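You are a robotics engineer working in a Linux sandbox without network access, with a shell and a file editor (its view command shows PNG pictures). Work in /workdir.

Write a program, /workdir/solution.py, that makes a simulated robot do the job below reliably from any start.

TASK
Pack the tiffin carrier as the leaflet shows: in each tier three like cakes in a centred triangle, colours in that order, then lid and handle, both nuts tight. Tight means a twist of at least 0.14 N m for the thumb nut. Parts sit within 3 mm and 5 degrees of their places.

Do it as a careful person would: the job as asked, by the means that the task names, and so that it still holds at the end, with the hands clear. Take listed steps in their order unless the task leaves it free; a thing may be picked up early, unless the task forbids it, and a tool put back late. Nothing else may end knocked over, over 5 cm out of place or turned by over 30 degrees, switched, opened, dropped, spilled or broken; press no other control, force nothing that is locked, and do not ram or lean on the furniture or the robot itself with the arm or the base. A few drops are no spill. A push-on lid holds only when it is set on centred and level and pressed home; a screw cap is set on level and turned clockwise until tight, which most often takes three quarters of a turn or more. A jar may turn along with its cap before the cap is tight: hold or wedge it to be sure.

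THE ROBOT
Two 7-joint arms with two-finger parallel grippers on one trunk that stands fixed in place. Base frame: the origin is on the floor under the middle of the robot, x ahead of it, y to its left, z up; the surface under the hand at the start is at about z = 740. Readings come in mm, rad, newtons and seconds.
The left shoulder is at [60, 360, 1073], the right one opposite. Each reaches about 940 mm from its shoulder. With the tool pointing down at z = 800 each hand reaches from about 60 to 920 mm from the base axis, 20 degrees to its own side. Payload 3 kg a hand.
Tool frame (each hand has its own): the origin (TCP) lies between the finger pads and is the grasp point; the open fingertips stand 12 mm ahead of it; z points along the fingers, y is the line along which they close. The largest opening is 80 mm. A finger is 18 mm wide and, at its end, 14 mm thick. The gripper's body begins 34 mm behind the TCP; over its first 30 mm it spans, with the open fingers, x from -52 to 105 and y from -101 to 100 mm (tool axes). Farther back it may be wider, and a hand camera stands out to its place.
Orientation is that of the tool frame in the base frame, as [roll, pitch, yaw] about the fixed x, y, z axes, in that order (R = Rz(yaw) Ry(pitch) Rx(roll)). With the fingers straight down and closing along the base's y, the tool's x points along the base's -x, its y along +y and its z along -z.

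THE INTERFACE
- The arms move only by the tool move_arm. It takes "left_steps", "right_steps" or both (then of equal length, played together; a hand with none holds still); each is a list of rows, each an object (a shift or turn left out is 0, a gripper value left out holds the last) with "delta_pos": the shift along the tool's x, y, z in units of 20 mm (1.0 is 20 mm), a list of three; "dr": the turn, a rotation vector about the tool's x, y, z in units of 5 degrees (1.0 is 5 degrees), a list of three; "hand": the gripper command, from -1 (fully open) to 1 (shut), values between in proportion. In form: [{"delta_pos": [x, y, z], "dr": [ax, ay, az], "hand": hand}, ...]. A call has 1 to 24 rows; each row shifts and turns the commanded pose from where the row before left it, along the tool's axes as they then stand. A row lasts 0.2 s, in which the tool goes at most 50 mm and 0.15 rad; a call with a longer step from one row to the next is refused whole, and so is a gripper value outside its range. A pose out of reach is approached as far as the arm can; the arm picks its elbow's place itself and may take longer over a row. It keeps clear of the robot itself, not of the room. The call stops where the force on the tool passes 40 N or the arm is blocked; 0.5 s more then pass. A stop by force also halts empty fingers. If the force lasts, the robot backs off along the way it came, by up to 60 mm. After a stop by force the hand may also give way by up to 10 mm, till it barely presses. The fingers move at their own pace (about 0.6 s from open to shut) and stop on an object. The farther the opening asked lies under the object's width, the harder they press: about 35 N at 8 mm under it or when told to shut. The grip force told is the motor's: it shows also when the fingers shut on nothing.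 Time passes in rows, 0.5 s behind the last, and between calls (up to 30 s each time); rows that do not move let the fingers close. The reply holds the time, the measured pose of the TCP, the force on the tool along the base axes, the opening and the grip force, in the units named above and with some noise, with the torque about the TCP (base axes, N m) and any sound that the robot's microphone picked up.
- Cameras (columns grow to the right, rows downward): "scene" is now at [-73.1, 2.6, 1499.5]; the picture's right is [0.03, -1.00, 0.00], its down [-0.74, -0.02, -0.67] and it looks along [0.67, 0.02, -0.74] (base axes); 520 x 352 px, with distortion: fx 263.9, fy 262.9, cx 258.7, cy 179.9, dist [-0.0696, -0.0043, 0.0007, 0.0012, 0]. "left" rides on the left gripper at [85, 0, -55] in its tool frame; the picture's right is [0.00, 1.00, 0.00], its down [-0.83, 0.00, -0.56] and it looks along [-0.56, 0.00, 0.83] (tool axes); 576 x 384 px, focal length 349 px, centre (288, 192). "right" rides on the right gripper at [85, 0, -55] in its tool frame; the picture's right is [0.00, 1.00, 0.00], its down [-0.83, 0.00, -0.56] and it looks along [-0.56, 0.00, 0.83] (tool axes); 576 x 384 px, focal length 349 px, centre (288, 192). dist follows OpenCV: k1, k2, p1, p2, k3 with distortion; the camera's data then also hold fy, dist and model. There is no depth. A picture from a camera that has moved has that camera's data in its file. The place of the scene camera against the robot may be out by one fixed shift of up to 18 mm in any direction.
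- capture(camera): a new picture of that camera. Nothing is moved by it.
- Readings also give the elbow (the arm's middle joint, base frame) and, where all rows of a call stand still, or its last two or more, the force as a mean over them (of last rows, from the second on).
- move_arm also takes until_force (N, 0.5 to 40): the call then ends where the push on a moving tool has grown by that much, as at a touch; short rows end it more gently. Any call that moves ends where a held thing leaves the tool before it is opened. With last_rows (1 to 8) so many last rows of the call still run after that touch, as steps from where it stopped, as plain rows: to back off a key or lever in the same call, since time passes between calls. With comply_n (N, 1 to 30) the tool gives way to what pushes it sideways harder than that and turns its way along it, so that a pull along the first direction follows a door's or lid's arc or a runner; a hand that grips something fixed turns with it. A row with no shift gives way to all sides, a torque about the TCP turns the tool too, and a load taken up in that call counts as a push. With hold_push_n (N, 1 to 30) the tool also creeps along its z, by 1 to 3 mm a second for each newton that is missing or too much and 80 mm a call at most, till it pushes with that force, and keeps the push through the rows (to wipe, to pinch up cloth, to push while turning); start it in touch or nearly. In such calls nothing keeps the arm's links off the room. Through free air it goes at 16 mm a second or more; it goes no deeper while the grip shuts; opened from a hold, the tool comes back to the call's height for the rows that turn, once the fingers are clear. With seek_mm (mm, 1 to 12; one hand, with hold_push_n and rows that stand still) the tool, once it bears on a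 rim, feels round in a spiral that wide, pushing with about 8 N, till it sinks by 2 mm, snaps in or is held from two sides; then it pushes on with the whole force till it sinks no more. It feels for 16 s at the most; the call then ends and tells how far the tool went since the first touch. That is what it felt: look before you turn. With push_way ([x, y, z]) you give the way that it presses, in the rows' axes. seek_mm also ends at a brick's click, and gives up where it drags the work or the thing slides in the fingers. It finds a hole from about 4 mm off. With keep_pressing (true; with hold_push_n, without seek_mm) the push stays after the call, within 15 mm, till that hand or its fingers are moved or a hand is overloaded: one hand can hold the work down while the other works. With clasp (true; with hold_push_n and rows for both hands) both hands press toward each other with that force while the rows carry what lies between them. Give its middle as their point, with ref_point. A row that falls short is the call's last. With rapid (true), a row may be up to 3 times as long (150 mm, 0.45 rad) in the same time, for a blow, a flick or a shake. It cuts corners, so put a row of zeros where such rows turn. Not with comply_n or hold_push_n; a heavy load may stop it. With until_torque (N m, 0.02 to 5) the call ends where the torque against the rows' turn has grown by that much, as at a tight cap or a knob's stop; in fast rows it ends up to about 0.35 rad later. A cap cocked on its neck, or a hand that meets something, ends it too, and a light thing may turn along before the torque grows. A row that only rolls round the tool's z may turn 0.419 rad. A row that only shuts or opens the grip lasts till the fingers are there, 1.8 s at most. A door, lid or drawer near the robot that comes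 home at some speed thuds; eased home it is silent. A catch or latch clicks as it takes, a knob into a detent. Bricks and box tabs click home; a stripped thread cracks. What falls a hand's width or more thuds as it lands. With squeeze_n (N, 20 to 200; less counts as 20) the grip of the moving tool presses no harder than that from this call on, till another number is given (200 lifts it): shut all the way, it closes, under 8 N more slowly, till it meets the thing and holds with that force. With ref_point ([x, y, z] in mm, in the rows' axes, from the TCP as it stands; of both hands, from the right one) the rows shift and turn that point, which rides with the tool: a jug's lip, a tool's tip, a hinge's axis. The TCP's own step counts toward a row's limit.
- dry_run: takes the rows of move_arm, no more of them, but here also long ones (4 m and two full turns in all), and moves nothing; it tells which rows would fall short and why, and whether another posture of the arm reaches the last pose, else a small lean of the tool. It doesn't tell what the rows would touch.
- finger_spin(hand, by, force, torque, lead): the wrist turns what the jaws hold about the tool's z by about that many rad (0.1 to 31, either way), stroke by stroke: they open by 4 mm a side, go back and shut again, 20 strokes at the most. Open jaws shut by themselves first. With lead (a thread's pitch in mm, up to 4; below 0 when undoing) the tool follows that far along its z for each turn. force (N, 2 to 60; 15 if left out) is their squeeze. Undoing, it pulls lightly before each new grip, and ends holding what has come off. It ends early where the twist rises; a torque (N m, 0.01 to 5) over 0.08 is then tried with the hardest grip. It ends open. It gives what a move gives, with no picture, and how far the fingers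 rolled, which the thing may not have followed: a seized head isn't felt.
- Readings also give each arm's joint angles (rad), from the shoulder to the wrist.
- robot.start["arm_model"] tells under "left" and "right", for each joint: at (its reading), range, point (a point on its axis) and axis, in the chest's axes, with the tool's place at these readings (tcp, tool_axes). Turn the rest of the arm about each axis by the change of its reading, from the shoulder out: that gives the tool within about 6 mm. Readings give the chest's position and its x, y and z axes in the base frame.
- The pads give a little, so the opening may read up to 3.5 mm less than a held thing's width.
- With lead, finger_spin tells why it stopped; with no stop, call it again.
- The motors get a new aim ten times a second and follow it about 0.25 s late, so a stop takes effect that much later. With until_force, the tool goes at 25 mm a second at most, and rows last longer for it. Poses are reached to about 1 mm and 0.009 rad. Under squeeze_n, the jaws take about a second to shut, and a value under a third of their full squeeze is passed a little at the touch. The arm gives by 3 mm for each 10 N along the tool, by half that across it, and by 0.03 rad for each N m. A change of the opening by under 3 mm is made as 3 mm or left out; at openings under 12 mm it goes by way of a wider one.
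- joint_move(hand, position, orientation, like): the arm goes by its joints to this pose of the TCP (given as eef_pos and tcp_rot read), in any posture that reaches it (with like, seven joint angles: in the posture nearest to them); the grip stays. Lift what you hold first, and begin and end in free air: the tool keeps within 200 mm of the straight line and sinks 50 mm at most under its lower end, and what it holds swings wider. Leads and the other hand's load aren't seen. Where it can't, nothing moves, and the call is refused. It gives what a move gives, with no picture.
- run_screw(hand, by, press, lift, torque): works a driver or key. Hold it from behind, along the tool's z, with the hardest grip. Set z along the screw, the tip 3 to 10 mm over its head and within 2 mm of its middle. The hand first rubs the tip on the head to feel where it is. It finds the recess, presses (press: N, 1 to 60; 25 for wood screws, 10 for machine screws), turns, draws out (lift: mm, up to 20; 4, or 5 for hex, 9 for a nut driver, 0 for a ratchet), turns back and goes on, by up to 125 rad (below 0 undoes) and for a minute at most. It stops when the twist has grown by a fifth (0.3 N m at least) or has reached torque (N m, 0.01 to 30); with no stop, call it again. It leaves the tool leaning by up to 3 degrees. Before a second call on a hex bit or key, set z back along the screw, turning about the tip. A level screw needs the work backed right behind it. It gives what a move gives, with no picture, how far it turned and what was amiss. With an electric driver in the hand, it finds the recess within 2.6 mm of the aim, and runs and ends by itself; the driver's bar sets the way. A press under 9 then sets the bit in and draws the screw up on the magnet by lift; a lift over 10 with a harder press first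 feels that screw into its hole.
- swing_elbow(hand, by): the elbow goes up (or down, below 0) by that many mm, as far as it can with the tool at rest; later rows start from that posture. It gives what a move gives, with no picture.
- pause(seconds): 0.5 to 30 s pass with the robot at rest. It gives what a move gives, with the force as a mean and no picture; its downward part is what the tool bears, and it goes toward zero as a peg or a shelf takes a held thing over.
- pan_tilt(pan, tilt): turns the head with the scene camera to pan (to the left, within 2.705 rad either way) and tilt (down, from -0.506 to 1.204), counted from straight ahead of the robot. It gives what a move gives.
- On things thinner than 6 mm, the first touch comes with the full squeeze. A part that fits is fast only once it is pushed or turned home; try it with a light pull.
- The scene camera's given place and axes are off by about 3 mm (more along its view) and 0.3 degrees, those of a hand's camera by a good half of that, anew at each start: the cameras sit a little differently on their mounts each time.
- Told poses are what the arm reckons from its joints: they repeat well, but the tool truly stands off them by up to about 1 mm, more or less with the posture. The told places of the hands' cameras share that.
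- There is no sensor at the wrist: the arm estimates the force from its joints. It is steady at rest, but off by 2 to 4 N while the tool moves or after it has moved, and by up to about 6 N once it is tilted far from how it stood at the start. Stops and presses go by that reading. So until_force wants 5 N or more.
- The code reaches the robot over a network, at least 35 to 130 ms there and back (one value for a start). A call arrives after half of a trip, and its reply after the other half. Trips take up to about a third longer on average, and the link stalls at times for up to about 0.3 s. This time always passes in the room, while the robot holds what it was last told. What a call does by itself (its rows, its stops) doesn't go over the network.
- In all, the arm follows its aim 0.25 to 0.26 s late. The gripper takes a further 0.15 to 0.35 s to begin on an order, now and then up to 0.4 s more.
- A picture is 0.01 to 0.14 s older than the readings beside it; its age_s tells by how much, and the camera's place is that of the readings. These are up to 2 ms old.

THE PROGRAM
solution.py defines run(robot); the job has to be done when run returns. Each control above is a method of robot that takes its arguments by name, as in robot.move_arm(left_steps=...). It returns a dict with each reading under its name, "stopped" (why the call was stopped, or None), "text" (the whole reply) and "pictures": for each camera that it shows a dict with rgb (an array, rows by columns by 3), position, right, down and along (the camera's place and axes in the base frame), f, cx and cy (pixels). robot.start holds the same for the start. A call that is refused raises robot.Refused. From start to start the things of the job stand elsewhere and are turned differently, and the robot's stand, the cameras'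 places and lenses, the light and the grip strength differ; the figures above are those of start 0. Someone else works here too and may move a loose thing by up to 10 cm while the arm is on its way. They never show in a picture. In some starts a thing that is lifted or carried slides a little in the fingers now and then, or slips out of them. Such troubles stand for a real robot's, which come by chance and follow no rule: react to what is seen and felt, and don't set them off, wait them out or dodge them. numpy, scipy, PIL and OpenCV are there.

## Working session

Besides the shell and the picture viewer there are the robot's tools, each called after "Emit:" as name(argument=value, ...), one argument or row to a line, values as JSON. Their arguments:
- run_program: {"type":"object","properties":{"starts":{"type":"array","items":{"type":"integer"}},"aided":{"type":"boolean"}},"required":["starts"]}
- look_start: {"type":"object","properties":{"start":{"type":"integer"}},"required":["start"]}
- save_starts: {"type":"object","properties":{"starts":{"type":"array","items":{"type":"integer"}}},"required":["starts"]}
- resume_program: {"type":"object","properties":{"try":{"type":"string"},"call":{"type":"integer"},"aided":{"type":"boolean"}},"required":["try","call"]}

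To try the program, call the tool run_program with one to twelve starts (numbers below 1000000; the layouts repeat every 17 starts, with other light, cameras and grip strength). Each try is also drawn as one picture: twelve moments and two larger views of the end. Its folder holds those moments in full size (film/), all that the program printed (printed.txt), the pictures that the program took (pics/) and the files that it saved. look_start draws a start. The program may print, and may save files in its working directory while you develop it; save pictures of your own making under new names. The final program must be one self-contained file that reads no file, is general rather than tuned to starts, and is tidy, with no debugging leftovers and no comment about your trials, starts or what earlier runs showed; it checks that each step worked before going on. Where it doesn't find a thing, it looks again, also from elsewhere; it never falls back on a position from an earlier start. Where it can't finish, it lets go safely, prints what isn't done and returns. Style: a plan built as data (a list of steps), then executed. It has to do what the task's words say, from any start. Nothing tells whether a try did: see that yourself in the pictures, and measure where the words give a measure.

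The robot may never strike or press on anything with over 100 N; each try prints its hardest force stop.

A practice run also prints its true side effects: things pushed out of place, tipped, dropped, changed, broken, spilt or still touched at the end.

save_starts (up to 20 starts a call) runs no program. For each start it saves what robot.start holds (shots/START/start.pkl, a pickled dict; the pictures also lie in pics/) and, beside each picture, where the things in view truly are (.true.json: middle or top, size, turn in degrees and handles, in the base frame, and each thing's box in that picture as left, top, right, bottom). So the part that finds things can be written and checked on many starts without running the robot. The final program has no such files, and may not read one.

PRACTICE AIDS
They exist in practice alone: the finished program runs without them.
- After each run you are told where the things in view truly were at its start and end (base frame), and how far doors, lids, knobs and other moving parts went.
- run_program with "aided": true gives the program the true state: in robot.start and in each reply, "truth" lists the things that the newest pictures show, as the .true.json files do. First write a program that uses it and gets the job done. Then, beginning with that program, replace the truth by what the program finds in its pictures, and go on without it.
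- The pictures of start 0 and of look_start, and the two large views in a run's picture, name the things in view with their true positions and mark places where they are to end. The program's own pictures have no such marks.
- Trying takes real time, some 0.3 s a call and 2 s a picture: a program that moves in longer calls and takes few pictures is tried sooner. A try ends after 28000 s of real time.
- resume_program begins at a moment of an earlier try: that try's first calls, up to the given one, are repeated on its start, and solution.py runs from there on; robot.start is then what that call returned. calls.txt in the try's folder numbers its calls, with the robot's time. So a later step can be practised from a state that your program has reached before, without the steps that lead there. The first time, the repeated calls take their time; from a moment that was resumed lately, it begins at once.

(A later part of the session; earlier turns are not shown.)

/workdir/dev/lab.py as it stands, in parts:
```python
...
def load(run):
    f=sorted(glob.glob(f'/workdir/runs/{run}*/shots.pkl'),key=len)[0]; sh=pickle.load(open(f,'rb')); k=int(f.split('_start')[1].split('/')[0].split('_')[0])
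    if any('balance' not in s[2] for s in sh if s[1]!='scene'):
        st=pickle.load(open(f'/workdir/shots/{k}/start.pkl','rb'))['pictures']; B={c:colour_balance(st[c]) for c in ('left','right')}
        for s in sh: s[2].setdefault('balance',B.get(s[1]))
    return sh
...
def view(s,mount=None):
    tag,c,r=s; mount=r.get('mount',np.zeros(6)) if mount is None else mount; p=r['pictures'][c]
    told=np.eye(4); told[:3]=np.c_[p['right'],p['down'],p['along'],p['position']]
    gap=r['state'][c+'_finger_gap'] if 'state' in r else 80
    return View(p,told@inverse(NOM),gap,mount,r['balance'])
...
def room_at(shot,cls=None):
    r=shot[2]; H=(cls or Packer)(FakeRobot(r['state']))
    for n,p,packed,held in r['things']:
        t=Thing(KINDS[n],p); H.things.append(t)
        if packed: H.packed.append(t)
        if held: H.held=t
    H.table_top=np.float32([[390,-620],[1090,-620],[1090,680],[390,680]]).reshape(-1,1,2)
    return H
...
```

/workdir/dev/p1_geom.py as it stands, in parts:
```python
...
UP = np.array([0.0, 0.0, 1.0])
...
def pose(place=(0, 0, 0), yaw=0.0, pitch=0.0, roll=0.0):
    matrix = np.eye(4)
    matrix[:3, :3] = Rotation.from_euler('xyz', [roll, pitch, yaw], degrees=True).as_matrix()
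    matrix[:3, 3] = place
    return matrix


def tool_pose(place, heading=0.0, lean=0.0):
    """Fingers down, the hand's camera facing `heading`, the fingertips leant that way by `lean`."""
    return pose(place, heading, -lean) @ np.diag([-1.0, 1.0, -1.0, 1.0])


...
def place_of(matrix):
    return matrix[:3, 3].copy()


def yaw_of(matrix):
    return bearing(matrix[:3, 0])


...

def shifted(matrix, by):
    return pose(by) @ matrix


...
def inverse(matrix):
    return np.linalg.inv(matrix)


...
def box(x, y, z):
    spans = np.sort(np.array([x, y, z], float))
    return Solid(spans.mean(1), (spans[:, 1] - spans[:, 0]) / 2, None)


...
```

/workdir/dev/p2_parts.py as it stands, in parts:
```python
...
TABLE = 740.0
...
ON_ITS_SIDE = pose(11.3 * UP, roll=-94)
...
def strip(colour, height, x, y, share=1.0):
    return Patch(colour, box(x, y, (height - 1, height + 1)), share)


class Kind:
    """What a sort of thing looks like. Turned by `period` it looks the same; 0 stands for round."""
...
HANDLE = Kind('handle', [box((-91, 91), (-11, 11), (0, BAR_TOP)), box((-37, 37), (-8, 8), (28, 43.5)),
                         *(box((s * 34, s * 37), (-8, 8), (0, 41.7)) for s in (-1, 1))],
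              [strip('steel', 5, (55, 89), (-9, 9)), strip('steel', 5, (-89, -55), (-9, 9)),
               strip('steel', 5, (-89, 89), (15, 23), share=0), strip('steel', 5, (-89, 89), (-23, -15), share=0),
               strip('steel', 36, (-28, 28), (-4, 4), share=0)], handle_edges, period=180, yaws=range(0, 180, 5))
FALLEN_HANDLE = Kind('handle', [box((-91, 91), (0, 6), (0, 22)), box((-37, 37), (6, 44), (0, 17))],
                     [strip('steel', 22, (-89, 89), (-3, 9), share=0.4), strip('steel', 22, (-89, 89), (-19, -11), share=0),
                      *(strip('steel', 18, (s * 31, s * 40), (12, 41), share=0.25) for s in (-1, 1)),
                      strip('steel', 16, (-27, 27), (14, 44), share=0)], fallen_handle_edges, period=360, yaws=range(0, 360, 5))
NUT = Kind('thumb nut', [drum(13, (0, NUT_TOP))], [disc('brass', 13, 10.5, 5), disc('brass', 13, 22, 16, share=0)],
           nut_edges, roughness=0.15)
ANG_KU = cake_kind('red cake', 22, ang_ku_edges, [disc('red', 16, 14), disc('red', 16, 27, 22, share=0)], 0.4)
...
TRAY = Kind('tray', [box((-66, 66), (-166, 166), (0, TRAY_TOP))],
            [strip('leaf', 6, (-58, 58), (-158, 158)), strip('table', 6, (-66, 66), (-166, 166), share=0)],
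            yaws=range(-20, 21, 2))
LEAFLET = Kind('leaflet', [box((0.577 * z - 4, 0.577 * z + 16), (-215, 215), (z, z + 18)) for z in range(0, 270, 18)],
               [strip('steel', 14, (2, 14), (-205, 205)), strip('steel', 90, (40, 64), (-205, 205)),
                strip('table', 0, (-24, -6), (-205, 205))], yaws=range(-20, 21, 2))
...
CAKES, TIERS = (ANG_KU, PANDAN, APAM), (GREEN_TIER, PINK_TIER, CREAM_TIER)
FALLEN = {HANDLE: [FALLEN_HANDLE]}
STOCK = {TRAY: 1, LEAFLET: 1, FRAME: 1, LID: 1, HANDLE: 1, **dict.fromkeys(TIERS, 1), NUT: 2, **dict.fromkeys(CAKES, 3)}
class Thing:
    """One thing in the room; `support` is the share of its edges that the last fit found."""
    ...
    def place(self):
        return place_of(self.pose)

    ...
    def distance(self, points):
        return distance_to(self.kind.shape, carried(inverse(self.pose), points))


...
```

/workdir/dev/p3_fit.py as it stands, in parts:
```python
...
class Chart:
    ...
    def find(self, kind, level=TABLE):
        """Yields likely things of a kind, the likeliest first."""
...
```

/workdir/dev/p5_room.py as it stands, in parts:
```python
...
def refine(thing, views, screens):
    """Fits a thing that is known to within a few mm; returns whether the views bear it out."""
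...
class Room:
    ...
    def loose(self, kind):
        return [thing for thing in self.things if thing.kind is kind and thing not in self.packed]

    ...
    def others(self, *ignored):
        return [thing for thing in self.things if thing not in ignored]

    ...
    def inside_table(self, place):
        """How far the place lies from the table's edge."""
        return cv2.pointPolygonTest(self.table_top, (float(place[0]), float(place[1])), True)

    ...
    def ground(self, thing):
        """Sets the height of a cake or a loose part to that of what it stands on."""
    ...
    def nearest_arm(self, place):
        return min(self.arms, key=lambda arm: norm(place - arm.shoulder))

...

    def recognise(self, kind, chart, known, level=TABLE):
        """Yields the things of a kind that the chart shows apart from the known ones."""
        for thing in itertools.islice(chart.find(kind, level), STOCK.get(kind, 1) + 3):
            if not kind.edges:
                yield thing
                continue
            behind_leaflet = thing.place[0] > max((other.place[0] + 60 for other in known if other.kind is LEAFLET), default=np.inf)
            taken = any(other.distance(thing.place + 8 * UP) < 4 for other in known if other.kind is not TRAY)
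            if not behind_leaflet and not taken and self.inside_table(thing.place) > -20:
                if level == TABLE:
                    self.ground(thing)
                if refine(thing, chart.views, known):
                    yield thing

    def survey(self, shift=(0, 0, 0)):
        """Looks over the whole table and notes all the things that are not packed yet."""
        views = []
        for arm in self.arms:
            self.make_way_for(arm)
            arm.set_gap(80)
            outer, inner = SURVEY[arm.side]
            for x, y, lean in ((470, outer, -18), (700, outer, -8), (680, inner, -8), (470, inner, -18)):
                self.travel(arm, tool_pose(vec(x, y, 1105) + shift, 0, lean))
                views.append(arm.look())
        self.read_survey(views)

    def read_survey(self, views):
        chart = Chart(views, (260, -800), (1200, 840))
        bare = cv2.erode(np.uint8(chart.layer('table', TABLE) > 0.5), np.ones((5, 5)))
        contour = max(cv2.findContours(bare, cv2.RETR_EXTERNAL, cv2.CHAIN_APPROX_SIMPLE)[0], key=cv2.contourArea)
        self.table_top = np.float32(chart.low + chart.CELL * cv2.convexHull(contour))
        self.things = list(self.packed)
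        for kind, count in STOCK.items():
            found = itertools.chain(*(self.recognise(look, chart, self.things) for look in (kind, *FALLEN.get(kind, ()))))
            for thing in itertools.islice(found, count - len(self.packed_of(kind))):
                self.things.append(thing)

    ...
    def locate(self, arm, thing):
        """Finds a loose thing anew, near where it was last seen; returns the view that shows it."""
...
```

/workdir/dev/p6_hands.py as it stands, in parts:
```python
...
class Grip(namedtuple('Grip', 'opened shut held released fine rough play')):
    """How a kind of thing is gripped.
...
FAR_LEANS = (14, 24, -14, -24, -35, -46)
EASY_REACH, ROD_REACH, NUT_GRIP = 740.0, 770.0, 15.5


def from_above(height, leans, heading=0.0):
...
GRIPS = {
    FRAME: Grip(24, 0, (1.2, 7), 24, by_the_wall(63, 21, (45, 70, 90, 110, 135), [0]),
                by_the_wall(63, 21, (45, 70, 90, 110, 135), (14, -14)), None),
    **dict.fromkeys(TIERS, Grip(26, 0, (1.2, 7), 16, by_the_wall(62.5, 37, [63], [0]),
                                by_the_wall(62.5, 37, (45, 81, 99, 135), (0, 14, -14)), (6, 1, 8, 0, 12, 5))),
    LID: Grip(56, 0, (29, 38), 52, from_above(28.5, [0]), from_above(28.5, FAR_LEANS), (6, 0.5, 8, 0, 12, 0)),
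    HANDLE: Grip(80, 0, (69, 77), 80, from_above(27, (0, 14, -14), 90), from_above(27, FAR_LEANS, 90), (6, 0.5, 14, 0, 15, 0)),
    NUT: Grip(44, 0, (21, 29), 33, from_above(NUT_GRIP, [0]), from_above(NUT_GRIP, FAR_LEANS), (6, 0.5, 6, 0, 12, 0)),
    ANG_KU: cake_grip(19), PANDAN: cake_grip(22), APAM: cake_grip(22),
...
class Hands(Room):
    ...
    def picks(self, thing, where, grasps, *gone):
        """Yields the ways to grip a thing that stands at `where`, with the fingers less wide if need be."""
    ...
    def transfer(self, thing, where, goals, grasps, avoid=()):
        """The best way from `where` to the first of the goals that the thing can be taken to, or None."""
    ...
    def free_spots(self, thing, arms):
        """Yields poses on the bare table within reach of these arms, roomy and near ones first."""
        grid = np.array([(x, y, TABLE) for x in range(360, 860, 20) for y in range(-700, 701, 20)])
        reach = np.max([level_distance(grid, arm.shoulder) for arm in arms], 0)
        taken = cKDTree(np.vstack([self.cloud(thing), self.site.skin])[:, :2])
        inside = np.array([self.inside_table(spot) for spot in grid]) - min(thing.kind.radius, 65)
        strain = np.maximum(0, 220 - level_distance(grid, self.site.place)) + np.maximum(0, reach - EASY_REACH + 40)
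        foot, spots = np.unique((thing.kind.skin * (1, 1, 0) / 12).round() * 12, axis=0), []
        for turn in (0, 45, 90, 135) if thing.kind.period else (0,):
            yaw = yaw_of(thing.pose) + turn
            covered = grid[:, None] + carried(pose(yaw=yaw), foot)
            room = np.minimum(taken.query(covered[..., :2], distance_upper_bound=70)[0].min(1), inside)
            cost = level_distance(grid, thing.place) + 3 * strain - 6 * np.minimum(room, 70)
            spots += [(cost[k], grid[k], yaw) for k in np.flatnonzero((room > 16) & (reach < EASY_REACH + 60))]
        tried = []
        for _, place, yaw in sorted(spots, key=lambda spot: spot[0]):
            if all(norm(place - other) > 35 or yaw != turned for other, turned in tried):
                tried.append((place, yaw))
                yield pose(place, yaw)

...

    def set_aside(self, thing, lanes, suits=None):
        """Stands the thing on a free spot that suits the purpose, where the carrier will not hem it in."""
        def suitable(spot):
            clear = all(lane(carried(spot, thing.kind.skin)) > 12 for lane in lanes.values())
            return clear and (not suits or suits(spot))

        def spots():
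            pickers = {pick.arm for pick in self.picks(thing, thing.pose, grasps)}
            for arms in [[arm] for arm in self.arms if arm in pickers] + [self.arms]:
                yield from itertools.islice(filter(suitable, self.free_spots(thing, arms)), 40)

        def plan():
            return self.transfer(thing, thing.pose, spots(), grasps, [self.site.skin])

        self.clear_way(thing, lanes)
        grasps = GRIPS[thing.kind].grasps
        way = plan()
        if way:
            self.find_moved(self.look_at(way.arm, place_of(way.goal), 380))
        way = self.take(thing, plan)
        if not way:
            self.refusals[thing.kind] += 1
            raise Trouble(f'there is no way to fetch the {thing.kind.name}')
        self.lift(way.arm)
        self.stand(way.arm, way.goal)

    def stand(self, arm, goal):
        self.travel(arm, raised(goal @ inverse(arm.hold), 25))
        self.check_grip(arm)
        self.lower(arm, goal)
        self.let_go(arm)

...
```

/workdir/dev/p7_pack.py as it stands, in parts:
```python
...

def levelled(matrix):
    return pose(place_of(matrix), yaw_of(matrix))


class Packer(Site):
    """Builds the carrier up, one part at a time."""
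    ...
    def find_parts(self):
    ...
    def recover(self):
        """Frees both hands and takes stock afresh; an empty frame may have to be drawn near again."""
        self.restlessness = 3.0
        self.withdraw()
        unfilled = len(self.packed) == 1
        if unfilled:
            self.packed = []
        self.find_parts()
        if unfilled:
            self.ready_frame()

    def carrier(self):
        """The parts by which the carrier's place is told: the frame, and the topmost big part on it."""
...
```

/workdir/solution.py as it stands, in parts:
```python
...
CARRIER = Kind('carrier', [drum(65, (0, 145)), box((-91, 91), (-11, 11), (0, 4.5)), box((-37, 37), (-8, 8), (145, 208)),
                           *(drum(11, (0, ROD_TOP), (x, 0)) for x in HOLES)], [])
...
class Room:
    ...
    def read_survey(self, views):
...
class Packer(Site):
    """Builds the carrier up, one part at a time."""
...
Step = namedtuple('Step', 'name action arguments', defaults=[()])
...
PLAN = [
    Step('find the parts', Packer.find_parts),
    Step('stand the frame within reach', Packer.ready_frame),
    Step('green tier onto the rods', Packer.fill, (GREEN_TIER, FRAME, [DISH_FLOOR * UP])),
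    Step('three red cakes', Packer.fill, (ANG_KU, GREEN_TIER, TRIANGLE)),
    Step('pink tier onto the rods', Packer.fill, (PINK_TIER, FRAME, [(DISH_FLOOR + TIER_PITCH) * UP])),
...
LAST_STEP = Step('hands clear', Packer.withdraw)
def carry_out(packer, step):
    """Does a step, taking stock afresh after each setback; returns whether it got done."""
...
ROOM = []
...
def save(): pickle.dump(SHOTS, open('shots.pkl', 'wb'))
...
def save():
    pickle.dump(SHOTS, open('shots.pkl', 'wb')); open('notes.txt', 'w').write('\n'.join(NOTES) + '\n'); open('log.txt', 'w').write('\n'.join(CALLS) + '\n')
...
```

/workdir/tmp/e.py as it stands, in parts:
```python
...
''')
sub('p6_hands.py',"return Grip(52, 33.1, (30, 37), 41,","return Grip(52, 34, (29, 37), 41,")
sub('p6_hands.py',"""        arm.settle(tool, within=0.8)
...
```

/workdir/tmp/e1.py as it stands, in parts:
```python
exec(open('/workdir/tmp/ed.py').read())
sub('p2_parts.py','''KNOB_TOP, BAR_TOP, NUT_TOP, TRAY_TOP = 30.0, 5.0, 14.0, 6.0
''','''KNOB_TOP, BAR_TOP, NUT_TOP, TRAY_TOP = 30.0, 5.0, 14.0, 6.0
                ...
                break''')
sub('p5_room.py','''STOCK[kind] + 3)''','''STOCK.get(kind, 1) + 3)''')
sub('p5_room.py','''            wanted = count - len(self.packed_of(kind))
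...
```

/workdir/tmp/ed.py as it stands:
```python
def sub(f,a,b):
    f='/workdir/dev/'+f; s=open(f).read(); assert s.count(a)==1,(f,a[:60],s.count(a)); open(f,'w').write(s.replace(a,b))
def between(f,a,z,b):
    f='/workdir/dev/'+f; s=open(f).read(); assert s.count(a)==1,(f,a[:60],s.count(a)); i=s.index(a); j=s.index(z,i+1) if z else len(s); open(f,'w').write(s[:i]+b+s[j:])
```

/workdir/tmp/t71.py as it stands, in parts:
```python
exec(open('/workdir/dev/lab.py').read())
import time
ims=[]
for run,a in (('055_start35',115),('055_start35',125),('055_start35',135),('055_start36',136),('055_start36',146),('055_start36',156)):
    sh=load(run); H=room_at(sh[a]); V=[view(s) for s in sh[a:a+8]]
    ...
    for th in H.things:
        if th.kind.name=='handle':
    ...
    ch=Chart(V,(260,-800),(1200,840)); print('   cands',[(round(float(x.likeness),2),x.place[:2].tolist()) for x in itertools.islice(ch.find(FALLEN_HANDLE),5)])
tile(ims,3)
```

View /workdir/tmp/s.png

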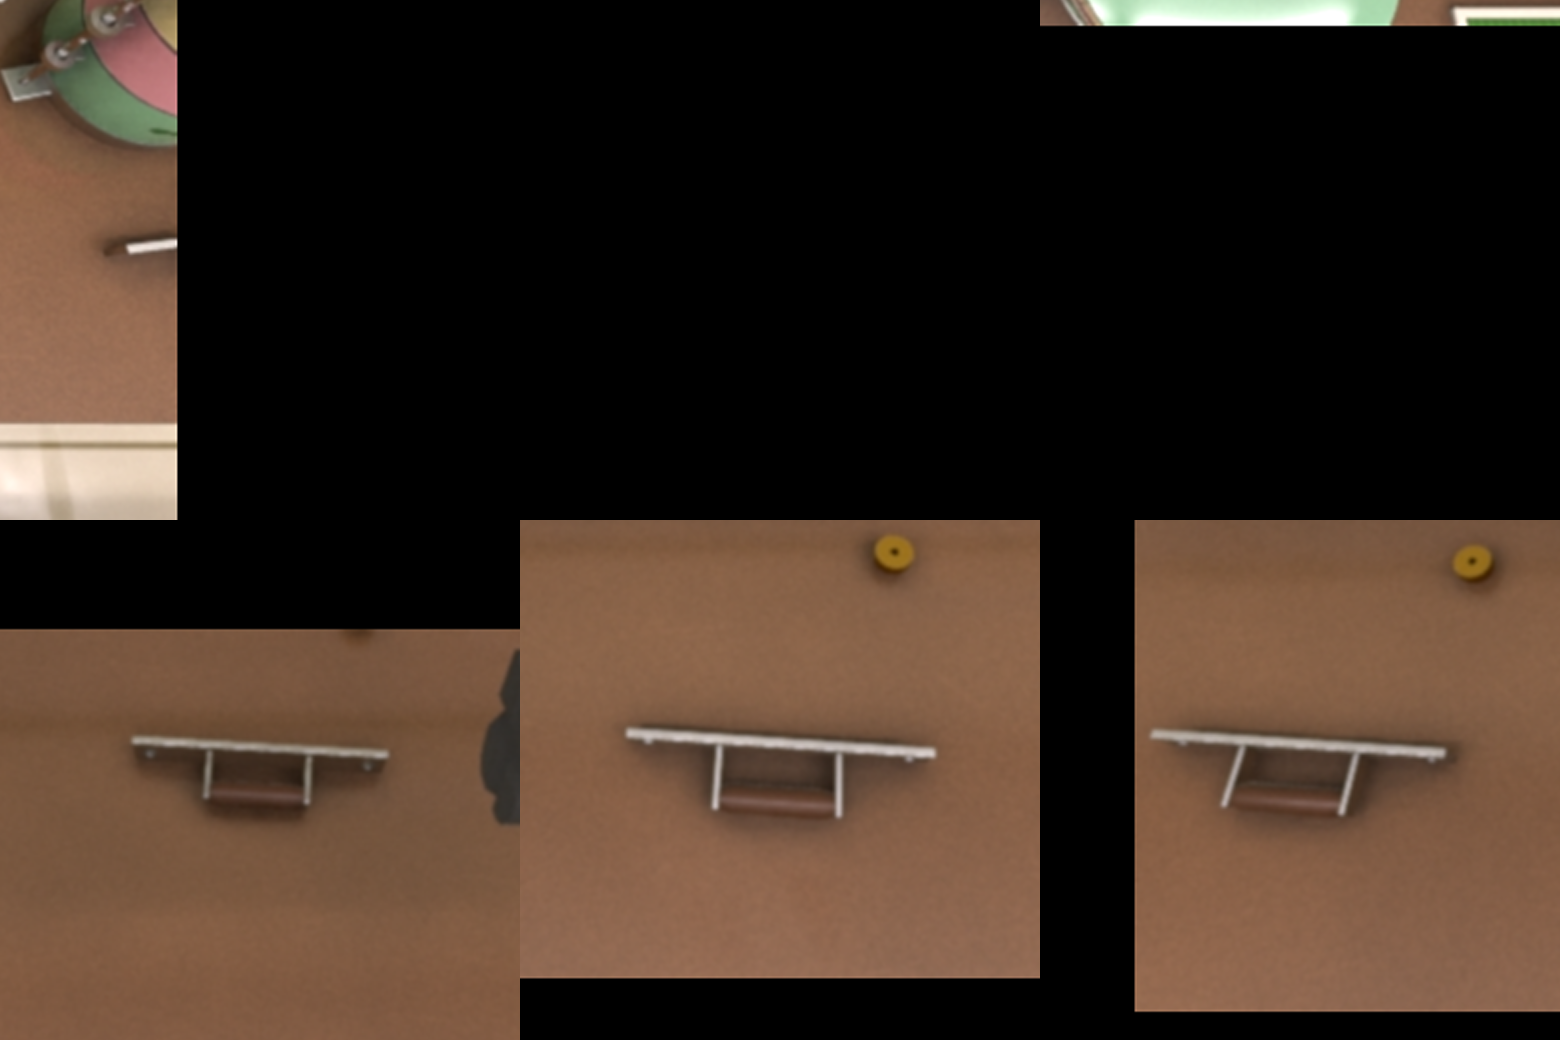

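```bash
cd /workdir && cat > tmp/e2.py <<'E'
exec(open('/workdir/tmp/ed.py').read())
between('p2_parts.py',"FALLEN_HANDLE = Kind(","NUT = Kind('thumb nut',",'''FALLEN_HANDLE = Kind('handle', [box((-91, 91), (0, 6), (0, 22)), box((-37, 37), (6, 44), (0, 17))],
                     [strip('steel', 22, (-89, 89), (-3, 9), 0.4), strip('steel', 22, (-89, 89), (-19, -11), 0),
                      *(strip('steel', 18, (s * 31, s * 40), (12, 41), 0.25) for s in (-1, 1)),
                      strip('table', 18, (-89, 89), (14, 60), 0.6), strip('table', 22, (-89, 89), (-30, -11), 0.6)],
                     fallen_handle_edges, period=360, yaws=range(0, 360, 5))
''')
between('p5_room.py',"    def recognise(","    def survey(",'''    def recognise(self, kind, chart, known, level=TABLE):
        """Yields the things of a kind that the chart shows apart from the known ones."""
        def plausible(thing):
            behind = any(thing.place[0] > other.place[0] + 60 for other in known if other.kind is LEAFLET)
            taken = any(other.distance(thing.place + 8 * UP) < 4 for other in known if other.kind is not TRAY)
            return not behind and not taken and self.inside_table(thing.place) > -20

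        if not kind.edges:
            yield from chart.find(kind)
            return
        for thing in itertools.islice(filter(plausible, chart.find(kind, level)), STOCK.get(kind, 1) + 3):
            if level == TABLE:
                self.ground(thing)
            if refine(thing, chart.views, known):
                yield thing

''')
sub('p6_hands.py','''    NUT: Grip(44,''','''    FALLEN_HANDLE: Grip(80, 0, (69, 77), 80, [tool_pose((0, 27, 17.5), 90, -46), tool_pose((0, 27, 17.5), -90, 24)],
                        [tool_pose((0, 27, 16), heading, lean) for heading in (-90, 90) for lean in (0, 14, -14, -30)], None),
    NUT: Grip(44,''')
sub('p6_hands.py','''EASY_REACH, ROD_REACH, NUT_GRIP = 740.0, 770.0, 15.5
''','''EASY_REACH, ROD_REACH, NUT_GRIP = 740.0, 770.0, 15.5
AS_IT_LIES, NEARLY_UPRIGHT = pose(), pose(3.4 * UP, roll=-18) @ inverse(ON_ITS_SIDE)
''')
sub('p6_hands.py','''        for turn in (0, 45, 90, 135) if thing.kind.period else (0,):
            yaw''','''        for turn in range(0, thing.kind.period or 1, 45):
            yaw''')
sub('p6_hands.py','''    def set_aside(self, thing, lanes, suits=None):''','''    def set_aside(self, thing, lanes, suits=None, attitude=AS_IT_LIES):''')
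sub('p6_hands.py','''self.transfer(thing, thing.pose, spots(), grasps, [self.site.skin])''','''self.transfer(thing, thing.pose, (spot @ attitude for spot in spots()), grasps, [self.site.skin])''')
sub('p6_hands.py','''    def stand(self, arm, goal):''','''    def stand_up(self, fallen, kind):
        """Tips a thing that lies on its side so far back that it drops onto its foot when let go."""
        def tippable(where):
            return any(self.picks(fallen, where, GRIPS[fallen.kind].fine))

        if not tippable(fallen.pose):
            self.set_aside(fallen, {}, suits=tippable)
        self.set_aside(fallen, {}, attitude=NEARLY_UPRIGHT)
        standing = Thing(kind, levelled(fallen.pose @ ON_ITS_SIDE))
        self.things = [*self.others(fallen), standing]
        self.ground(standing)
        self.locate(self.nearest_arm(standing.place), standing)

    def stand(self, arm, goal):''')
sub('p7_pack.py','''def levelled(matrix):
    return pose(place_of(matrix), yaw_of(matrix))


''','')
sub('p1_geom.py','''def shifted(matrix, by):''','''def levelled(matrix):
    return pose(place_of(matrix), yaw_of(matrix))


def shifted(matrix, by):''')
sub('p7_pack.py','''        self.find_parts()
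        if unfilled:''','''        self.find_parts()
        for kind, fallen_kind in FALLEN.items():
            for fallen in self.loose(fallen_kind):
                self.stand_up(fallen, kind)
        if unfilled:''')
sub('p2_parts.py','FALLEN = {HANDLE: [FALLEN_HANDLE]}','FALLEN = {HANDLE: FALLEN_HANDLE}')
sub('p5_room.py','''            found = itertools.chain(*(self.recognise(look, chart, self.things) for look in (kind, *FALLEN.get(kind, ()))))
''','''            found = self.recognise(kind, chart, self.things)
            if kind in FALLEN:
                found = itertools.chain(found, self.recognise(FALLEN[kind], chart, self.things))
''')
E
python3 tmp/e2.py && sed -i 's/^tile(ims,3)//' tmp/t71.py && python3 tmp/t71.py; cat dev/sim.py; cat dev/e8.py | head -30; grep -n "" runs/055_start35/calls.txt | sed -n '505,520p' | cut -c1-150
```

```text
055_start35 115 8.8s []
   True [506.48  36.72 739.93] yaw 97.15 tilt 0.01 sup 1.00 n 511 1.0 [484.71  33.99 749.69]
   cands [(1.0, [502.0, 32.0]), (0.52, [854.0, -122.0]), (0.51, [850.0, 230.0]), (0.49, [410.0, -64.0]), (0.48, [414.0, -410.0])]
055_start35 125 9.2s []
   True [506.16  37.72 739.82] yaw 96.94 tilt 0.01 sup 0.99 n 757 0.9415266 [484.37  35.07 749.58]
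   cands [(0.94, [502.0, 36.0]), (0.53, [888.0, 268.0]), (0.51, [854.0, -128.0]), (0.5, [1030.0, -170.0]), (0.49, [410.0, -410.0])]
055_start35 135 9.9s ['thumb nut']
   True [506.34  37.57 739.82] yaw 96.92 tilt 0.01 sup 0.99 n 756 0.9500766 [484.56  34.93 749.59]
   cands [(0.95, [500.0, 40.0]), (0.51, [848.0, 228.0]), (0.49, [878.0, -154.0]), (0.46, [958.0, 294.0]), (0.46, [416.0, 188.0])]
055_start36 136 8.3s []
   True [731.8  421.41 740.04] yaw 86.03 tilt 0.01 sup 1.00 n 765 1.0 [709.91 422.93 749.81]
   cands [(1.0, [728.0, 418.0]), (0.54, [904.0, -212.0]), (0.51, [958.0, 180.0]), (0.49, [462.0, -460.0]), (0.47, [464.0, -102.0])]
055_start36 146 7.4s []
   True [731.65 421.59 740.01] yaw 85.99 tilt 0.02 sup 1.00 n 767 1.0 [709.75 423.12 749.76]
   cands [(1.0, [728.0, 418.0]), (0.53, [904.0, -212.0]), (0.52, [484.0, 122.0]), (0.51, [956.0, 180.0]), (0.48, [460.0, -464.0])]
055_start36 156 9.8s []
   True [731.78 421.08 740.03] yaw 86.03 tilt 0.01 sup 0.99 n 659 1.0 [709.89 422.6  749.8 ]
   cands [(1.0, [734.0, 416.0]), (0.59, [466.0, 254.0]), (0.52, [908.0, -216.0]), (0.5, [958.0, 182.0]), (0.49, [472.0, 128.0])]
exec(open('/workdir/dev/lab.py').read())
import time
class Bot:
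    class Refused(Exception): pass
    def __init__(s,state):
        s.start={'chest position':[0,0,1073],'pictures':{c:{'rgb':np.zeros((8,8,3),np.uint8)} for c in ('left','right')},**state}
        s.r=dict(s.start); s.r['time']=0; s.H=None; s.worst=(99,''); s.events=[]
        for c,y in (('left',520),('right',-520)): s.set(c,tool_pose((450,y,1110))); s.r[c+'_finger_gap']=80; s.r[c+'_grip_force']=0
        s.start=dict(s.r)
    def set(s,c,p): s.r[c+'_eef_pos']=place_of(p); s.r[c+'_tcp_rot']=Rotation.from_matrix(p[:3,:3]).as_euler('xyz')
    def pause(s,seconds): s.r['time']+=seconds+.5; return dict(s.r,stopped=None)
    def move_arm(s,**a):
        c='left' if 'left_steps' in a else 'right'; arm=s.H.arms[c=='right']; p=arm.pose; rows=a[c+'_steps']; assert len(rows)<=24
        cloud=s.H.cloud(arm.load,s.H.target) if s.check else None
        for r in rows:
            if 'hand' in r:
                g=40-40*r['hand']; t=s.H.target
                if t and norm(t.place-arm.place)<80 and g<sum(GRIPS[t.kind].held)/2+.1: s.r[c+'_finger_gap']=sum(GRIPS[t.kind].held)/2; s.r[c+'_grip_force']=2
                else: s.r[c+'_finger_gap']=g; s.r[c+'_grip_force']=0
                s.r['time']+=.5
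            if 'dr' in r:
                d=np.array(r['delta_pos'])*20; w=np.radians(np.array(r['dr'])*5); assert norm(d)<50 and norm(w)<.15,(d,w)
                p=p@nudged(np.eye(4),np.r_[d,w])
                if arm.ease(p)<-4: s.set(c,p); return dict(s.r,stopped='out of reach %.0f at %s turn %.0f'%(arm.ease(p),place_of(p),arm.wrist_turn(p)))
                if s.check:
                    k=s.H.clearance(arm,p,s.r[c+'_finger_gap'],cloud,10)
                    if k<s.worst[0]: s.worst=(round(k,1),s.H.doing,place_of(p))
            s.r['time']+=.3 if 'until_force' in a else .2
        s.r['time']+=.6; s.set(c,p); return dict(s.r,stopped=None)
Arm.look=lambda self:None
Arm.press=lambda self,target,force,stride=3:(self.move(target if target[2,3]>self.place[2]-15.5 and False else target,stride),False)[1]
class Sim(Packer):
    target=None; doing=''
    def locate(s,arm,thing):
        s.target=None; s.look_at(arm,thing.place+10*UP,190+1.2*thing.kind.radius,30*arm.sign,-26); s.target=thing; s.doing=thing.kind.name
    def hover(s,way,thing,view): s.travel(way.arm,raised(way.tool,50)); way.arm.set_gap(way.gap); return True
    def fit_carrier(s,views,fresh=()):
        for t in fresh: t.support,t.seen=1,100
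    def sight_load(s,arm): return None,0
    def thread(s,arm,over_seat): arm.move(over_seat(176 if arm.load.kind is NUT else 170 if arm.load.kind is HANDLE else 140),8)
    def sight_nut(s,arm,nut,tool):
        s.target=nut; s.doing='spin'
        for turn in (STROKE,0): s.travel(arm,raised(tool@pose(yaw=turn),45))
        return 1
    def screw_down(s,arm,nut,grasp,turns): arm.set_gap(36); arm.move(grasp()@pose(yaw=STROKE)); arm.move(grasp())
    def lower(s,arm,goal): arm.move(goal@inverse(arm.hold),8)
    def calibrate(s,arm):
        for aside,lean in ((80,-12),(0,15),(0,-25),(-90,-12),(-175,-12)): s.look_at(arm,s.one(FRAME).place+60*UP,270,aside*arm.sign,lean)
        arm.mount=arm.mount+1e-6
    def find_moved(s,view,*i): return []
    def slide_frame(s,d,lanes):
        p=s.one(FRAME).pose.copy(); super().slide_frame(d,lanes); effort(p,d.aim)>1 and s.robot.events.append('SLIDE%s%+d'%(place_of(d.aim)[:2].astype(int),round(wrap(yaw_of(d.aim)-yaw_of(p)))))
    def set_aside(s,thing,*a,**k):
        p=thing.place; super().set_aside(thing,*a,**k); s.robot.events.append('%s%s>%s'%(thing.kind.name.replace(' ','_'),p[:2].astype(int),thing.place[:2].astype(int)))
def make(k,check=True,jiggle=None):
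    things,top,state=pickle.load(open(f'/workdir/tmp/layout{k}.pkl','rb'))
    b=Bot(state); b.check=check; H=Sim(b); H.robot=b; b.H=H; H.table_top=top
    H.things=[Thing(KINDS[n],p) for n,p in things]
    for t in H.things:
        if t.kind in CAKES: H.ground(t)
    return H

def random_layout(seed):
    """Parts drawn from the known layouts, relative to the table, with noise."""
    g=np.random.default_rng(seed); L=[pickle.load(open(f'/workdir/tmp/layout{k}.pkl','rb')) for k in range(17)]
    def origin(l): t=l[1].reshape(-1,2); return vec(t[:,0].min(),(t[:,1].min()+t[:,1].max())/2,0)
    k=int(g.integers(17)); H=make(k,False); o=origin(L[k]); H.things=[t for t in H.things if t.kind in (TRAY,LEAFLET)]
    for kind,count in STOCK.items():
        for n in range(count if kind.edges else 0):
            for attempt in range(500):
                l=L[g.integers(17)]; c=[p for nm,p in l[0] if nm==kind.name or kind in CAKES and 'cake' in nm]; p=c[g.integers(len(c))]
                q=place_of(p)-origin(l)+o+vec(*g.normal(0,15+attempt/5,2),0); q[2]=TABLE
                t=Thing(kind,pose(q,yaw_of(p)+g.normal(0,8))); reach=min(level_distance(q,a.shoulder) for a in H.arms)
                if reach>(882 if kind in (*CAKES,NUT) else 820 if kind in TIERS else 770) or H.inside_table(q)<(0 if kind in CAKES else kind.radius*.6): continue
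                foot=cKDTree(t.skin[:,:2])
                if all(foot.query(u.skin[:,:2])[0].min()>(22 if u.kind is not TRAY else 6) for u in H.things if not (u.kind is TRAY and kind in CAKES)): break
            else: raise Exception('no place')
            H.ground(t); H.things.append(t)
    return H


def run(robot):
    H = Packer(robot); ROOM.append(H)
    H.find_parts()
    def s(arm): return '%.1f/%.1f' % (arm.gap, arm.reading('grip_force'))
    def series(arm, gap):
        thing = CUR[0]; tool = arm.pose; out = []
        for g in (36.5, 36, 35.5, 35, 34.5, 34, 33.5):
            arm.set_gap(g + 5)
            why = arm.play([{'hand': 1 - g / 40, 'delta_pos': [0, 0, 0.01 * (-1) ** k]} for k in range(10)])
            a = '%.1f: %s%s' % (g, s(arm), '!' + why.split()[3] if why else '')
            arm.call('pause', seconds=0.5); a += ',' + s(arm)
            why = arm.play(arm.rows(raised(tool, 8), 4)); a += ' up ' + s(arm) + ('!' if why else '')
            if g < 36:
                T = [t for t in robot.capture(camera=arm.side)['truth'] if 'cake' in t['name']]
                t = min(T, key=lambda t: norm(vec(*t['centre']) - arm.place))
                a += ' z%.0f' % (t['centre'][2] - thing.place[2])
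            arm.move(tool, 4)
            out.append(a)
        print(arm.side[0], thing.kind.name, 'z %.1f' % (tool[2, 3] - thing.place[2]), ' | '.join(out))
    Arm.pinch = series
    H.check_grip = lambda arm: None
    CUR = [None]
    try:
        for kind in CAKES:
            done = 0
            for thing in H.loose(kind):
                CUR[0] = thing
                plan = lambda: cheapest(H.picks(thing, thing.pose, GRIPS[kind].fine[:1]))
505:505 881.7 s move_arm
506:506 882.6 s move_arm
507:507 884.5 s move_arm
508:508 885.8 s move_arm
509:509 887.6 s move_arm
510:510 888.8 s move_arm
511:511 892.1 s move_arm
512:512 893.7 s move_arm
513:513 895.0 s move_arm
514:514 895.0 s capture
515:515 897.0 s move_arm
516:516 897.1 s capture
517:517 899.6 s move_arm
518:518 899.6 s capture
519:519 901.6 s move_arm
520:520 901.6 s capture
```

```bash
cd /workdir && ls dev; cat dev/build.sh; cat > dev/mkresume.py <<'E'
"""python3 dev/mkresume.py RUN SHOT FIRST_STEP LAST_STEP [recover]: wrapper that restores the believed state."""
exec(open('/workdir/dev/lab.py').read())
sh=load(sys.argv[1]); i=int(sys.argv[2]); r=sh[i][2]
H=room_at(sh[0]); H.read_survey([view(s) for s in sh[:8]])
last={s[1]:s[2] for s in sh[:i+1]}
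things=[(n,np.round(p,4).tolist(),bool(k)) for n,p,k,h in r['things']]
open('/workdir/dev/resume.py','w').write(f'''

def run(robot):
    robot.start.setdefault('chest position', [0, 0, 1073])
    robot.start['pictures'] = {{c: robot.capture(camera=c)['pictures'][c] for c in ('left', 'right')}}
    H = Packer(robot); ROOM.append(H)
    K = {{k.name: k for k in STOCK}}
    for n, p, k in {things}:
        H.things.append(Thing(K[n], np.array(p)))
        if k: H.packed.append(H.things[-1])
    H.table_top = np.float32({H.table_top.tolist()})
    for arm, m, b in zip(H.arms, {[last[c]['mount'].tolist() for c in ('left','right')]}, {[last[c]['balance'].tolist() for c in ('left','right')]}):
        arm.mount, arm.balance = np.array(m), np.array(b)
    if H.packed: H.site = Thing(CARRIER, H.packed[0].pose)
    try:
        if {len(sys.argv)>5}: print(carry_out(H, Step('recover', Packer.recover)))
        for step in PLAN[{sys.argv[3]}:{sys.argv[4]}] + [LAST_STEP]:
            ok = carry_out(H, step); print(step.name, ok)
            if not ok: break
    finally: save()
''')
E
python3 dev/mkresume.py 055_start35 114 9 10 r && sh dev/build.sh resume.py && python3 -c "import ast;ast.parse(open('solution.py').read())"
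```

```text
base0.py
base1.py
build.sh
e1.py
e2.py
e3.py
e4.py
e5.py
e5_body.py
e6.py
e6_body.py
e7.py
e8.py
full.py
lab.py
p0_head.py
p1_geom.py
p2_parts.py
p3_fit.py
p4_arm.py
p5_room.py
p6_hands.py
p7_pack.py
p8_plan.py
rec.py
short.py
show.py
sim.py
state3.py
#!/bin/sh
cd /workdir; cat dev/p[0-9]_*.py dev/rec.py dev/$1 > solution.py; python3 -m py_compile solution.py
```

Emit:
resume_program(
  try="055_start35",
  call=511,
  aided=true,
)

```text
start 35: the program ran to its end; ended at 1037 s after 83 calls; force stops 0; side effects: none; picture: runs/056_start35/film.png
truly, at the start (base frame, mm): tiffin frame middle [671.0, 48.0, 830.0], turned -77.0 degrees; tiffin tier middle [687.0, 249.0, 763.0], turned 178.0 degrees; ang ku cake middle [559.0, -221.0, 757.0], turned -50.0 degrees; ang ku cake middle [836.0, -362.0, 751.0], turned -113.0 degrees; ang ku cake middle [713.0, -333.0, 751.0], turned -42.0 degrees; tiffin tier middle [726.0, -187.0, 763.0], turned 30.0 degrees; pandan cup cake middle [485.0, -227.0, 757.0], turned -2.0 degrees; pandan cup cake middle [798.0, -46.0, 751.0], turned -70.0 degrees; pandan cup cake middle [467.0, -339.0, 757.0], turned 141.0 degrees; tiffin tier middle [739.0, 509.0, 763.0], turned -29.0 degrees; apam cake middle [463.0, 119.0, 753.0], turned 110.0 degrees; apam cake middle [512.0, -457.0, 753.0], turned 128.0 degrees; apam cake middle [719.0, -426.0, 753.0], turned -77.0 degrees; tiffin lid middle [502.0, 284.0, 755.0], turned -81.0 degrees; tiffin handle middle [528.0, 42.0, 762.0], turned -82.0 degrees; thumb nut middle [735.0, 348.0, 747.0], turned 106.0 degrees
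truly, at the end (base frame, mm): tiffin frame middle [628.0, 86.0, 830.0], turned -78.0 degrees; tiffin tier middle [629.0, 85.0, 771.0], turned 102.0 degrees; tiffin tier middle [628.0, 85.0, 813.0], turned 101.0 degrees; tiffin tier middle [628.0, 84.0, 855.0], turned -79.0 degrees; tiffin lid middle [629.0, 84.0, 889.0], turned -103.0 degrees; tiffin handle middle [628.0, 85.0, 926.0], turned 102.0 degrees; thumb nut middle [735.0, 348.0, 747.0], turned 106.0 degrees; thumb nut middle [629.0, -324.0, 747.0], turned -25.0 degrees
True
handle True
hands clear True
```

```bash
cd /workdir && cat runs/056_start35/notes.txt | cut -c1-200 | head -30; sed 's/<left joints.*//; s/<right joints.*//; s/; the commanded.*//' runs/056_start35/log.txt | sed -n '22,44p' | cut -c1-200; python3 - <<'E'
exec(open('/workdir/dev/lab.py').read())
sh=load('056_start35')
for i,s in enumerate(sh):
    for t in s[2].get('truth',[]):
        if 'handle' in t['name'] and i>8: print(i,s[1],t['centre'],t['yaw'],t.get('tilt'))
E
```

```text
[11] 940s l carrier gap 80.0 grip 0.0 Fz -2.4 frame [627.46  84.9  740.51] yaw -78.7  tilt 0.1 sup 0.91/322
        lid [628.28  83.99 874.46] yaw -79.1  tilt 0.0 sup 0.98/378
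[14] 954s l under gap 80.0 grip 0.0 Fz -1.6 handle [506.98  37.27 739.79] yaw 97.0 in hand [ 3.9  -0.28 72.82] tilt 0.0 sup 0.99/509
        handle [508.87  37.92 739.11] yaw 97.1 in hand [ 2.4   0.15 74.24] tilt 0.1 sup 0.96/246
[14] 960s l taken gap 73.6 grip 38.0 Fz 2.8 handle [507.81  37.58 740.  ] yaw 97.0 in hand [-17.76   0.13  26.56] tilt 0.1 sup 0.99/509
        22.55
[15] 982s l fill gap 80.0 grip 0.0 Fz -1.0 handle
        []
        0
[17] 989s l carrier gap 80.0 grip 0.0 Fz -1.5 frame [627.52  84.99 740.45] yaw -78.7  tilt 0.1 sup 0.88/312
        lid [628.28  84.19 874.43] yaw -79.1  tilt 0.0 sup 0.96/366
[19] 1000s l under gap 80.0 grip 0.1 Fz -0.6 handle [578.87 299.67 739.76] yaw 141.7 in hand [-17.39  -0.58  76.3 ] tilt 0.0 sup 0.00/0
        handle [579.13 300.44 739.94] yaw 141.7 in hand [-16.61  -0.86  76.31] tilt 0.0 sup 1.00/289
[19] 1008s l taken gap 74.0 grip 37.6 Fz -0.8 handle [579.01 300.12 740.  ] yaw 141.7 in hand [-5.92 -0.77 28.  ] tilt 0.0 sup 0.00/0
        13.22
[20] 1016s l sight gap 74.0 grip 38.7 Fz -3.0 handle [627.37  84.77 937.2 ] yaw -78.8 in hand [-5.92 -0.77 28.  ] tilt 0.3 sup 0.00/0
        handle [626.24  85.68 937.05] yaw -79.1 in hand [-5.05  0.34 28.38] tilt 0.4 sup 0.98/240
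        handle [626.28  85.68 937.04] yaw -79.1 in hand [-5.08  0.34 28.38] tilt 0.2 sup 0.98/242
[20] 1016s l carrier gap 74.0 grip 38.7 Fz -3.0 frame [627.91  85.24 740.45] yaw -78.8  tilt 0.2 sup 0.90/133
        lid [628.75  84.53 874.4 ] yaw -79.1 in hand [-22.65  -1.62  88.54] tilt 0.1 sup 0.94/112
[20] 1018s l aligned gap 74.0 grip 37.8 Fz -1.2 [ 0.08 -0.39 -0.39  0.11  0.19 -0.15]
[21] 1021s l sight gap 74.0 grip 37.3 Fz -0.3 handle [627.88  84.88 913.14] yaw -79.2 in hand [-5.05  0.34 28.38] tilt 0.2 sup 0.00/0
        handle [627.7   84.73 913.69] yaw -79.2 in hand [-4.72  0.24 27.89] tilt 0.3 sup 0.97/239
        handle [627.74  84.69 913.68] yaw -79.1 in hand [-4.75  0.19 27.89] tilt 0.5 sup 0.97/202
[21] 1021s l engaged gap 74.0 grip 37.3 Fz -0.3 False
        handle [627.7   84.73 913.69] yaw -79.2 in hand [-4.72  0.24 27.89] tilt 0.3 sup 0.00/0
[21] 1024s l seated gap 74.0 grip 38.2 Fz 2.5 [  0.59  -0.72 164.35]
[23] 1032s l carrier gap 80.0 grip 0.1 Fz -2.0 frame [626.6   83.32 740.51] yaw -78.9  tilt 0.1 sup 0.70/131
        handle [627.45  85.1  903.86] yaw -78.6  tilt 0.2 sup 0.98/558
[23] 1032s l fill gap 80.0 grip 0.1 Fz -2.0 handle
[14] 958.5 l move_arm n11  {'until_force': 8} -> [481.   34.  756.9] h 7.2 t 24.3 F [ 2.5 -1.3  0.1] M [0.17 0.28 0.  ] gap 80.0 grip 0.1  
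[14] 960.3 l move_arm n2 [0.0]  -> [480.9  34.2 756.9] h 6.8 t 24.3 F [0.4 0.  2.8] M [ 0.21  0.21 -0.08] gap 73.6 grip 38.0  
[14] 961.7 l move_arm n4   -> [480.8  34.9 781.9] h 6.8 t 24.2 F [ 1.1  0.8 -3.1] M [-0.02  0.03 -0.27] gap 73.6 grip 37.2  
[14] 964.2 l move_arm n9   -> [480.7  35.1 964.3] h 6.8 t 24.2 F [-0.2 -0.3 -3. ] M [ 0.05  0.05 -0.14] gap 73.6 grip 38.2  
[14] 968.4 l move_arm n18   -> [578.8 299.3 962.2] h 52.2 t 52.1 F [-2.2  0.1 -0.7] M [ 0.19 -0.19  0.21] gap 73.6 grip 37.8  
[14] 970.6 l move_arm n8   -> [579.3 299.1 796.4] h 51.8 t 51.9 F [-1.4  0.3 -1. ] M [ 0.11 -0.17  0.29] gap 73.6 grip 37.6  
[14] 972.1 l move_arm n5  {'until_force': 10} -> [579.4 298.6 779.4] h 51.8 t 51.7 F [-0.5  0.8 -1.4] M [ 0.09 -0.03  0.14] gap 73.6 grip 37.8  
[14] 973.1 l move_arm n2   -> [579.2 298.7 778.4] h 51.7 t 52.0 F [-0.1  1.3 -0.7] M [ 0.12 -0.03  0.15] gap 73.6 grip 38.1  
[14] 974.0 l move_arm n2   -> [579.6 299.6 779.4] h 52.2 t 51.7 F [-0.4  0.6 -1.6] M [ 0.09 -0.07  0.1 ] gap 73.6 grip 37.8  
[14] 975.0 l move_arm n2   -> [579.5 299.5 779. ] h 51.7 t 51.7 F [-1.5  0.8 -1.9] M [ 0.05 -0.13  0.22] gap 73.6 grip 37.8  
[14] 977.0 l move_arm n12  {'until_force': 6} -> [580.1 299.1 771.6] h 51.6 t 52.0 F [-1.3  2.2  1.4] M [ 0.05 -0.28  0.26] gap 73.6 grip 37.8 stopped in row 7 (left hand): the force on the tool chang
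[14] 978.3 l move_arm n2 [80.0]  -> [579.1 299.1 771.4] h 51.6 t 52.0 F [-0.2  1.6  1.3] M [ 0.19 -0.12  0.15] gap 80.0 grip 0.1  
[14] 979.9 l move_arm n5   -> [578.7 298.9 816.7] h 51.8 t 52.0 F [ 1.4  0.8 -0.6] M [0.   0.07 0.02] gap 80.0 grip 0.0  
[14] 982.2 l move_arm n9   -> [590.  303.4 960.2] h 23.4 t 26.0 F [-0.1  2.1 -1. ] M [-0.18  0.16  0.11] gap 80.0 grip 0.0  
[15] 985.4 l move_arm n8   -> [ 637.3   81.5 1039. ] h -16.1 t 22.0 F [-0.1  3.  -1.5] M [-0.27  0.19  0.05] gap 80.0 grip 0.1  
[16] 988.6 l move_arm n13   -> [ 625.7   74.6 1039.7] h -105.7 t 22.1 F [-0.2 -0.4 -1.5] M [ 0.16 -0.02 -0.11] gap 80.0 grip 0.0  
[17] 993.2 l move_arm n19   -> [587.  303.5 959.7] h 23.7 t 26.0 F [ 1.7  0.7 -0.2] M [-0.08  0.24  0.1 ] gap 80.0 grip 0.1  
[18] 999.3 l move_arm n23   -> [578.  298.4 817.8] h -128.5 t 14.0 F [ 0.1  0.1 -0.7] M [ 0.09  0.03 -0.13] gap 80.0 grip 0.0  
[18] 1000.3 l move_arm n2 [80.0]  -> [578.1 298.2 818. ] h -128.4 t 14.0 F [ 0.1  0.  -0.6] M [ 0.1   0.04 -0.13] gap 80.0 grip 0.1  
[19] 1002.0 l move_arm n4   -> [577.8 300.1 796.2] h -128.4 t 14.0 F [ 0.5 -0.1 -0.2] M [ 0.06  0.14 -0.01] gap 80.0 grip 0.0  
[19] 1002.9 l move_arm n2   -> [577.8 298.9 796.1] h -128.3 t 13.8 F [0.5 1.2 0. ] M [-0.06  0.15 -0.07] gap 80.0 grip 0.1  
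[19] 1005.7 l move_arm n11  {'until_force': 8} -> [578.6 298.8 768.7] h -128.3 t 14.1 F [-0.9  0.   1.1] M [ 0.04 -0.11 -0.06] gap 80.0 grip 0.1  
[19] 1007.5 l move_arm n2 [0.0]  -> [578.9 298.9 768.6] h -128.4 t 14.0 F [-1.   0.7 -0.8] M [-0.07 -0.21 -0.18] gap 74.0 grip 37.6  
9 left [486.0, 35.0, 750.0] -83.0 94
10 left [486.0, 35.0, 750.0] -83.0 94
11 left [486.0, 35.0, 750.0] -83.0 94
12 left [486.0, 35.0, 750.0] -83.0 94
13 left [486.0, 35.0, 750.0] -83.0 94
14 left [486.0, 35.0, 750.0] -83.0 94
15 left [580.0, 300.0, 762.0] -38.0 0
16 left [580.0, 300.0, 762.0] -38.0 0
17 left [580.0, 300.0, 762.0] -38.0 0
18 left [580.0, 300.0, 762.0] -38.0 0
19 left [580.0, 300.0, 762.0] -38.0 0
20 left [627.0, 85.0, 959.0] 101.0 0
21 left [628.0, 84.0, 935.0] 101.0 0
22 left [628.0, 85.0, 926.0] 102.0 0
23 left [628.0, 85.0, 926.0] 102.0 0
```

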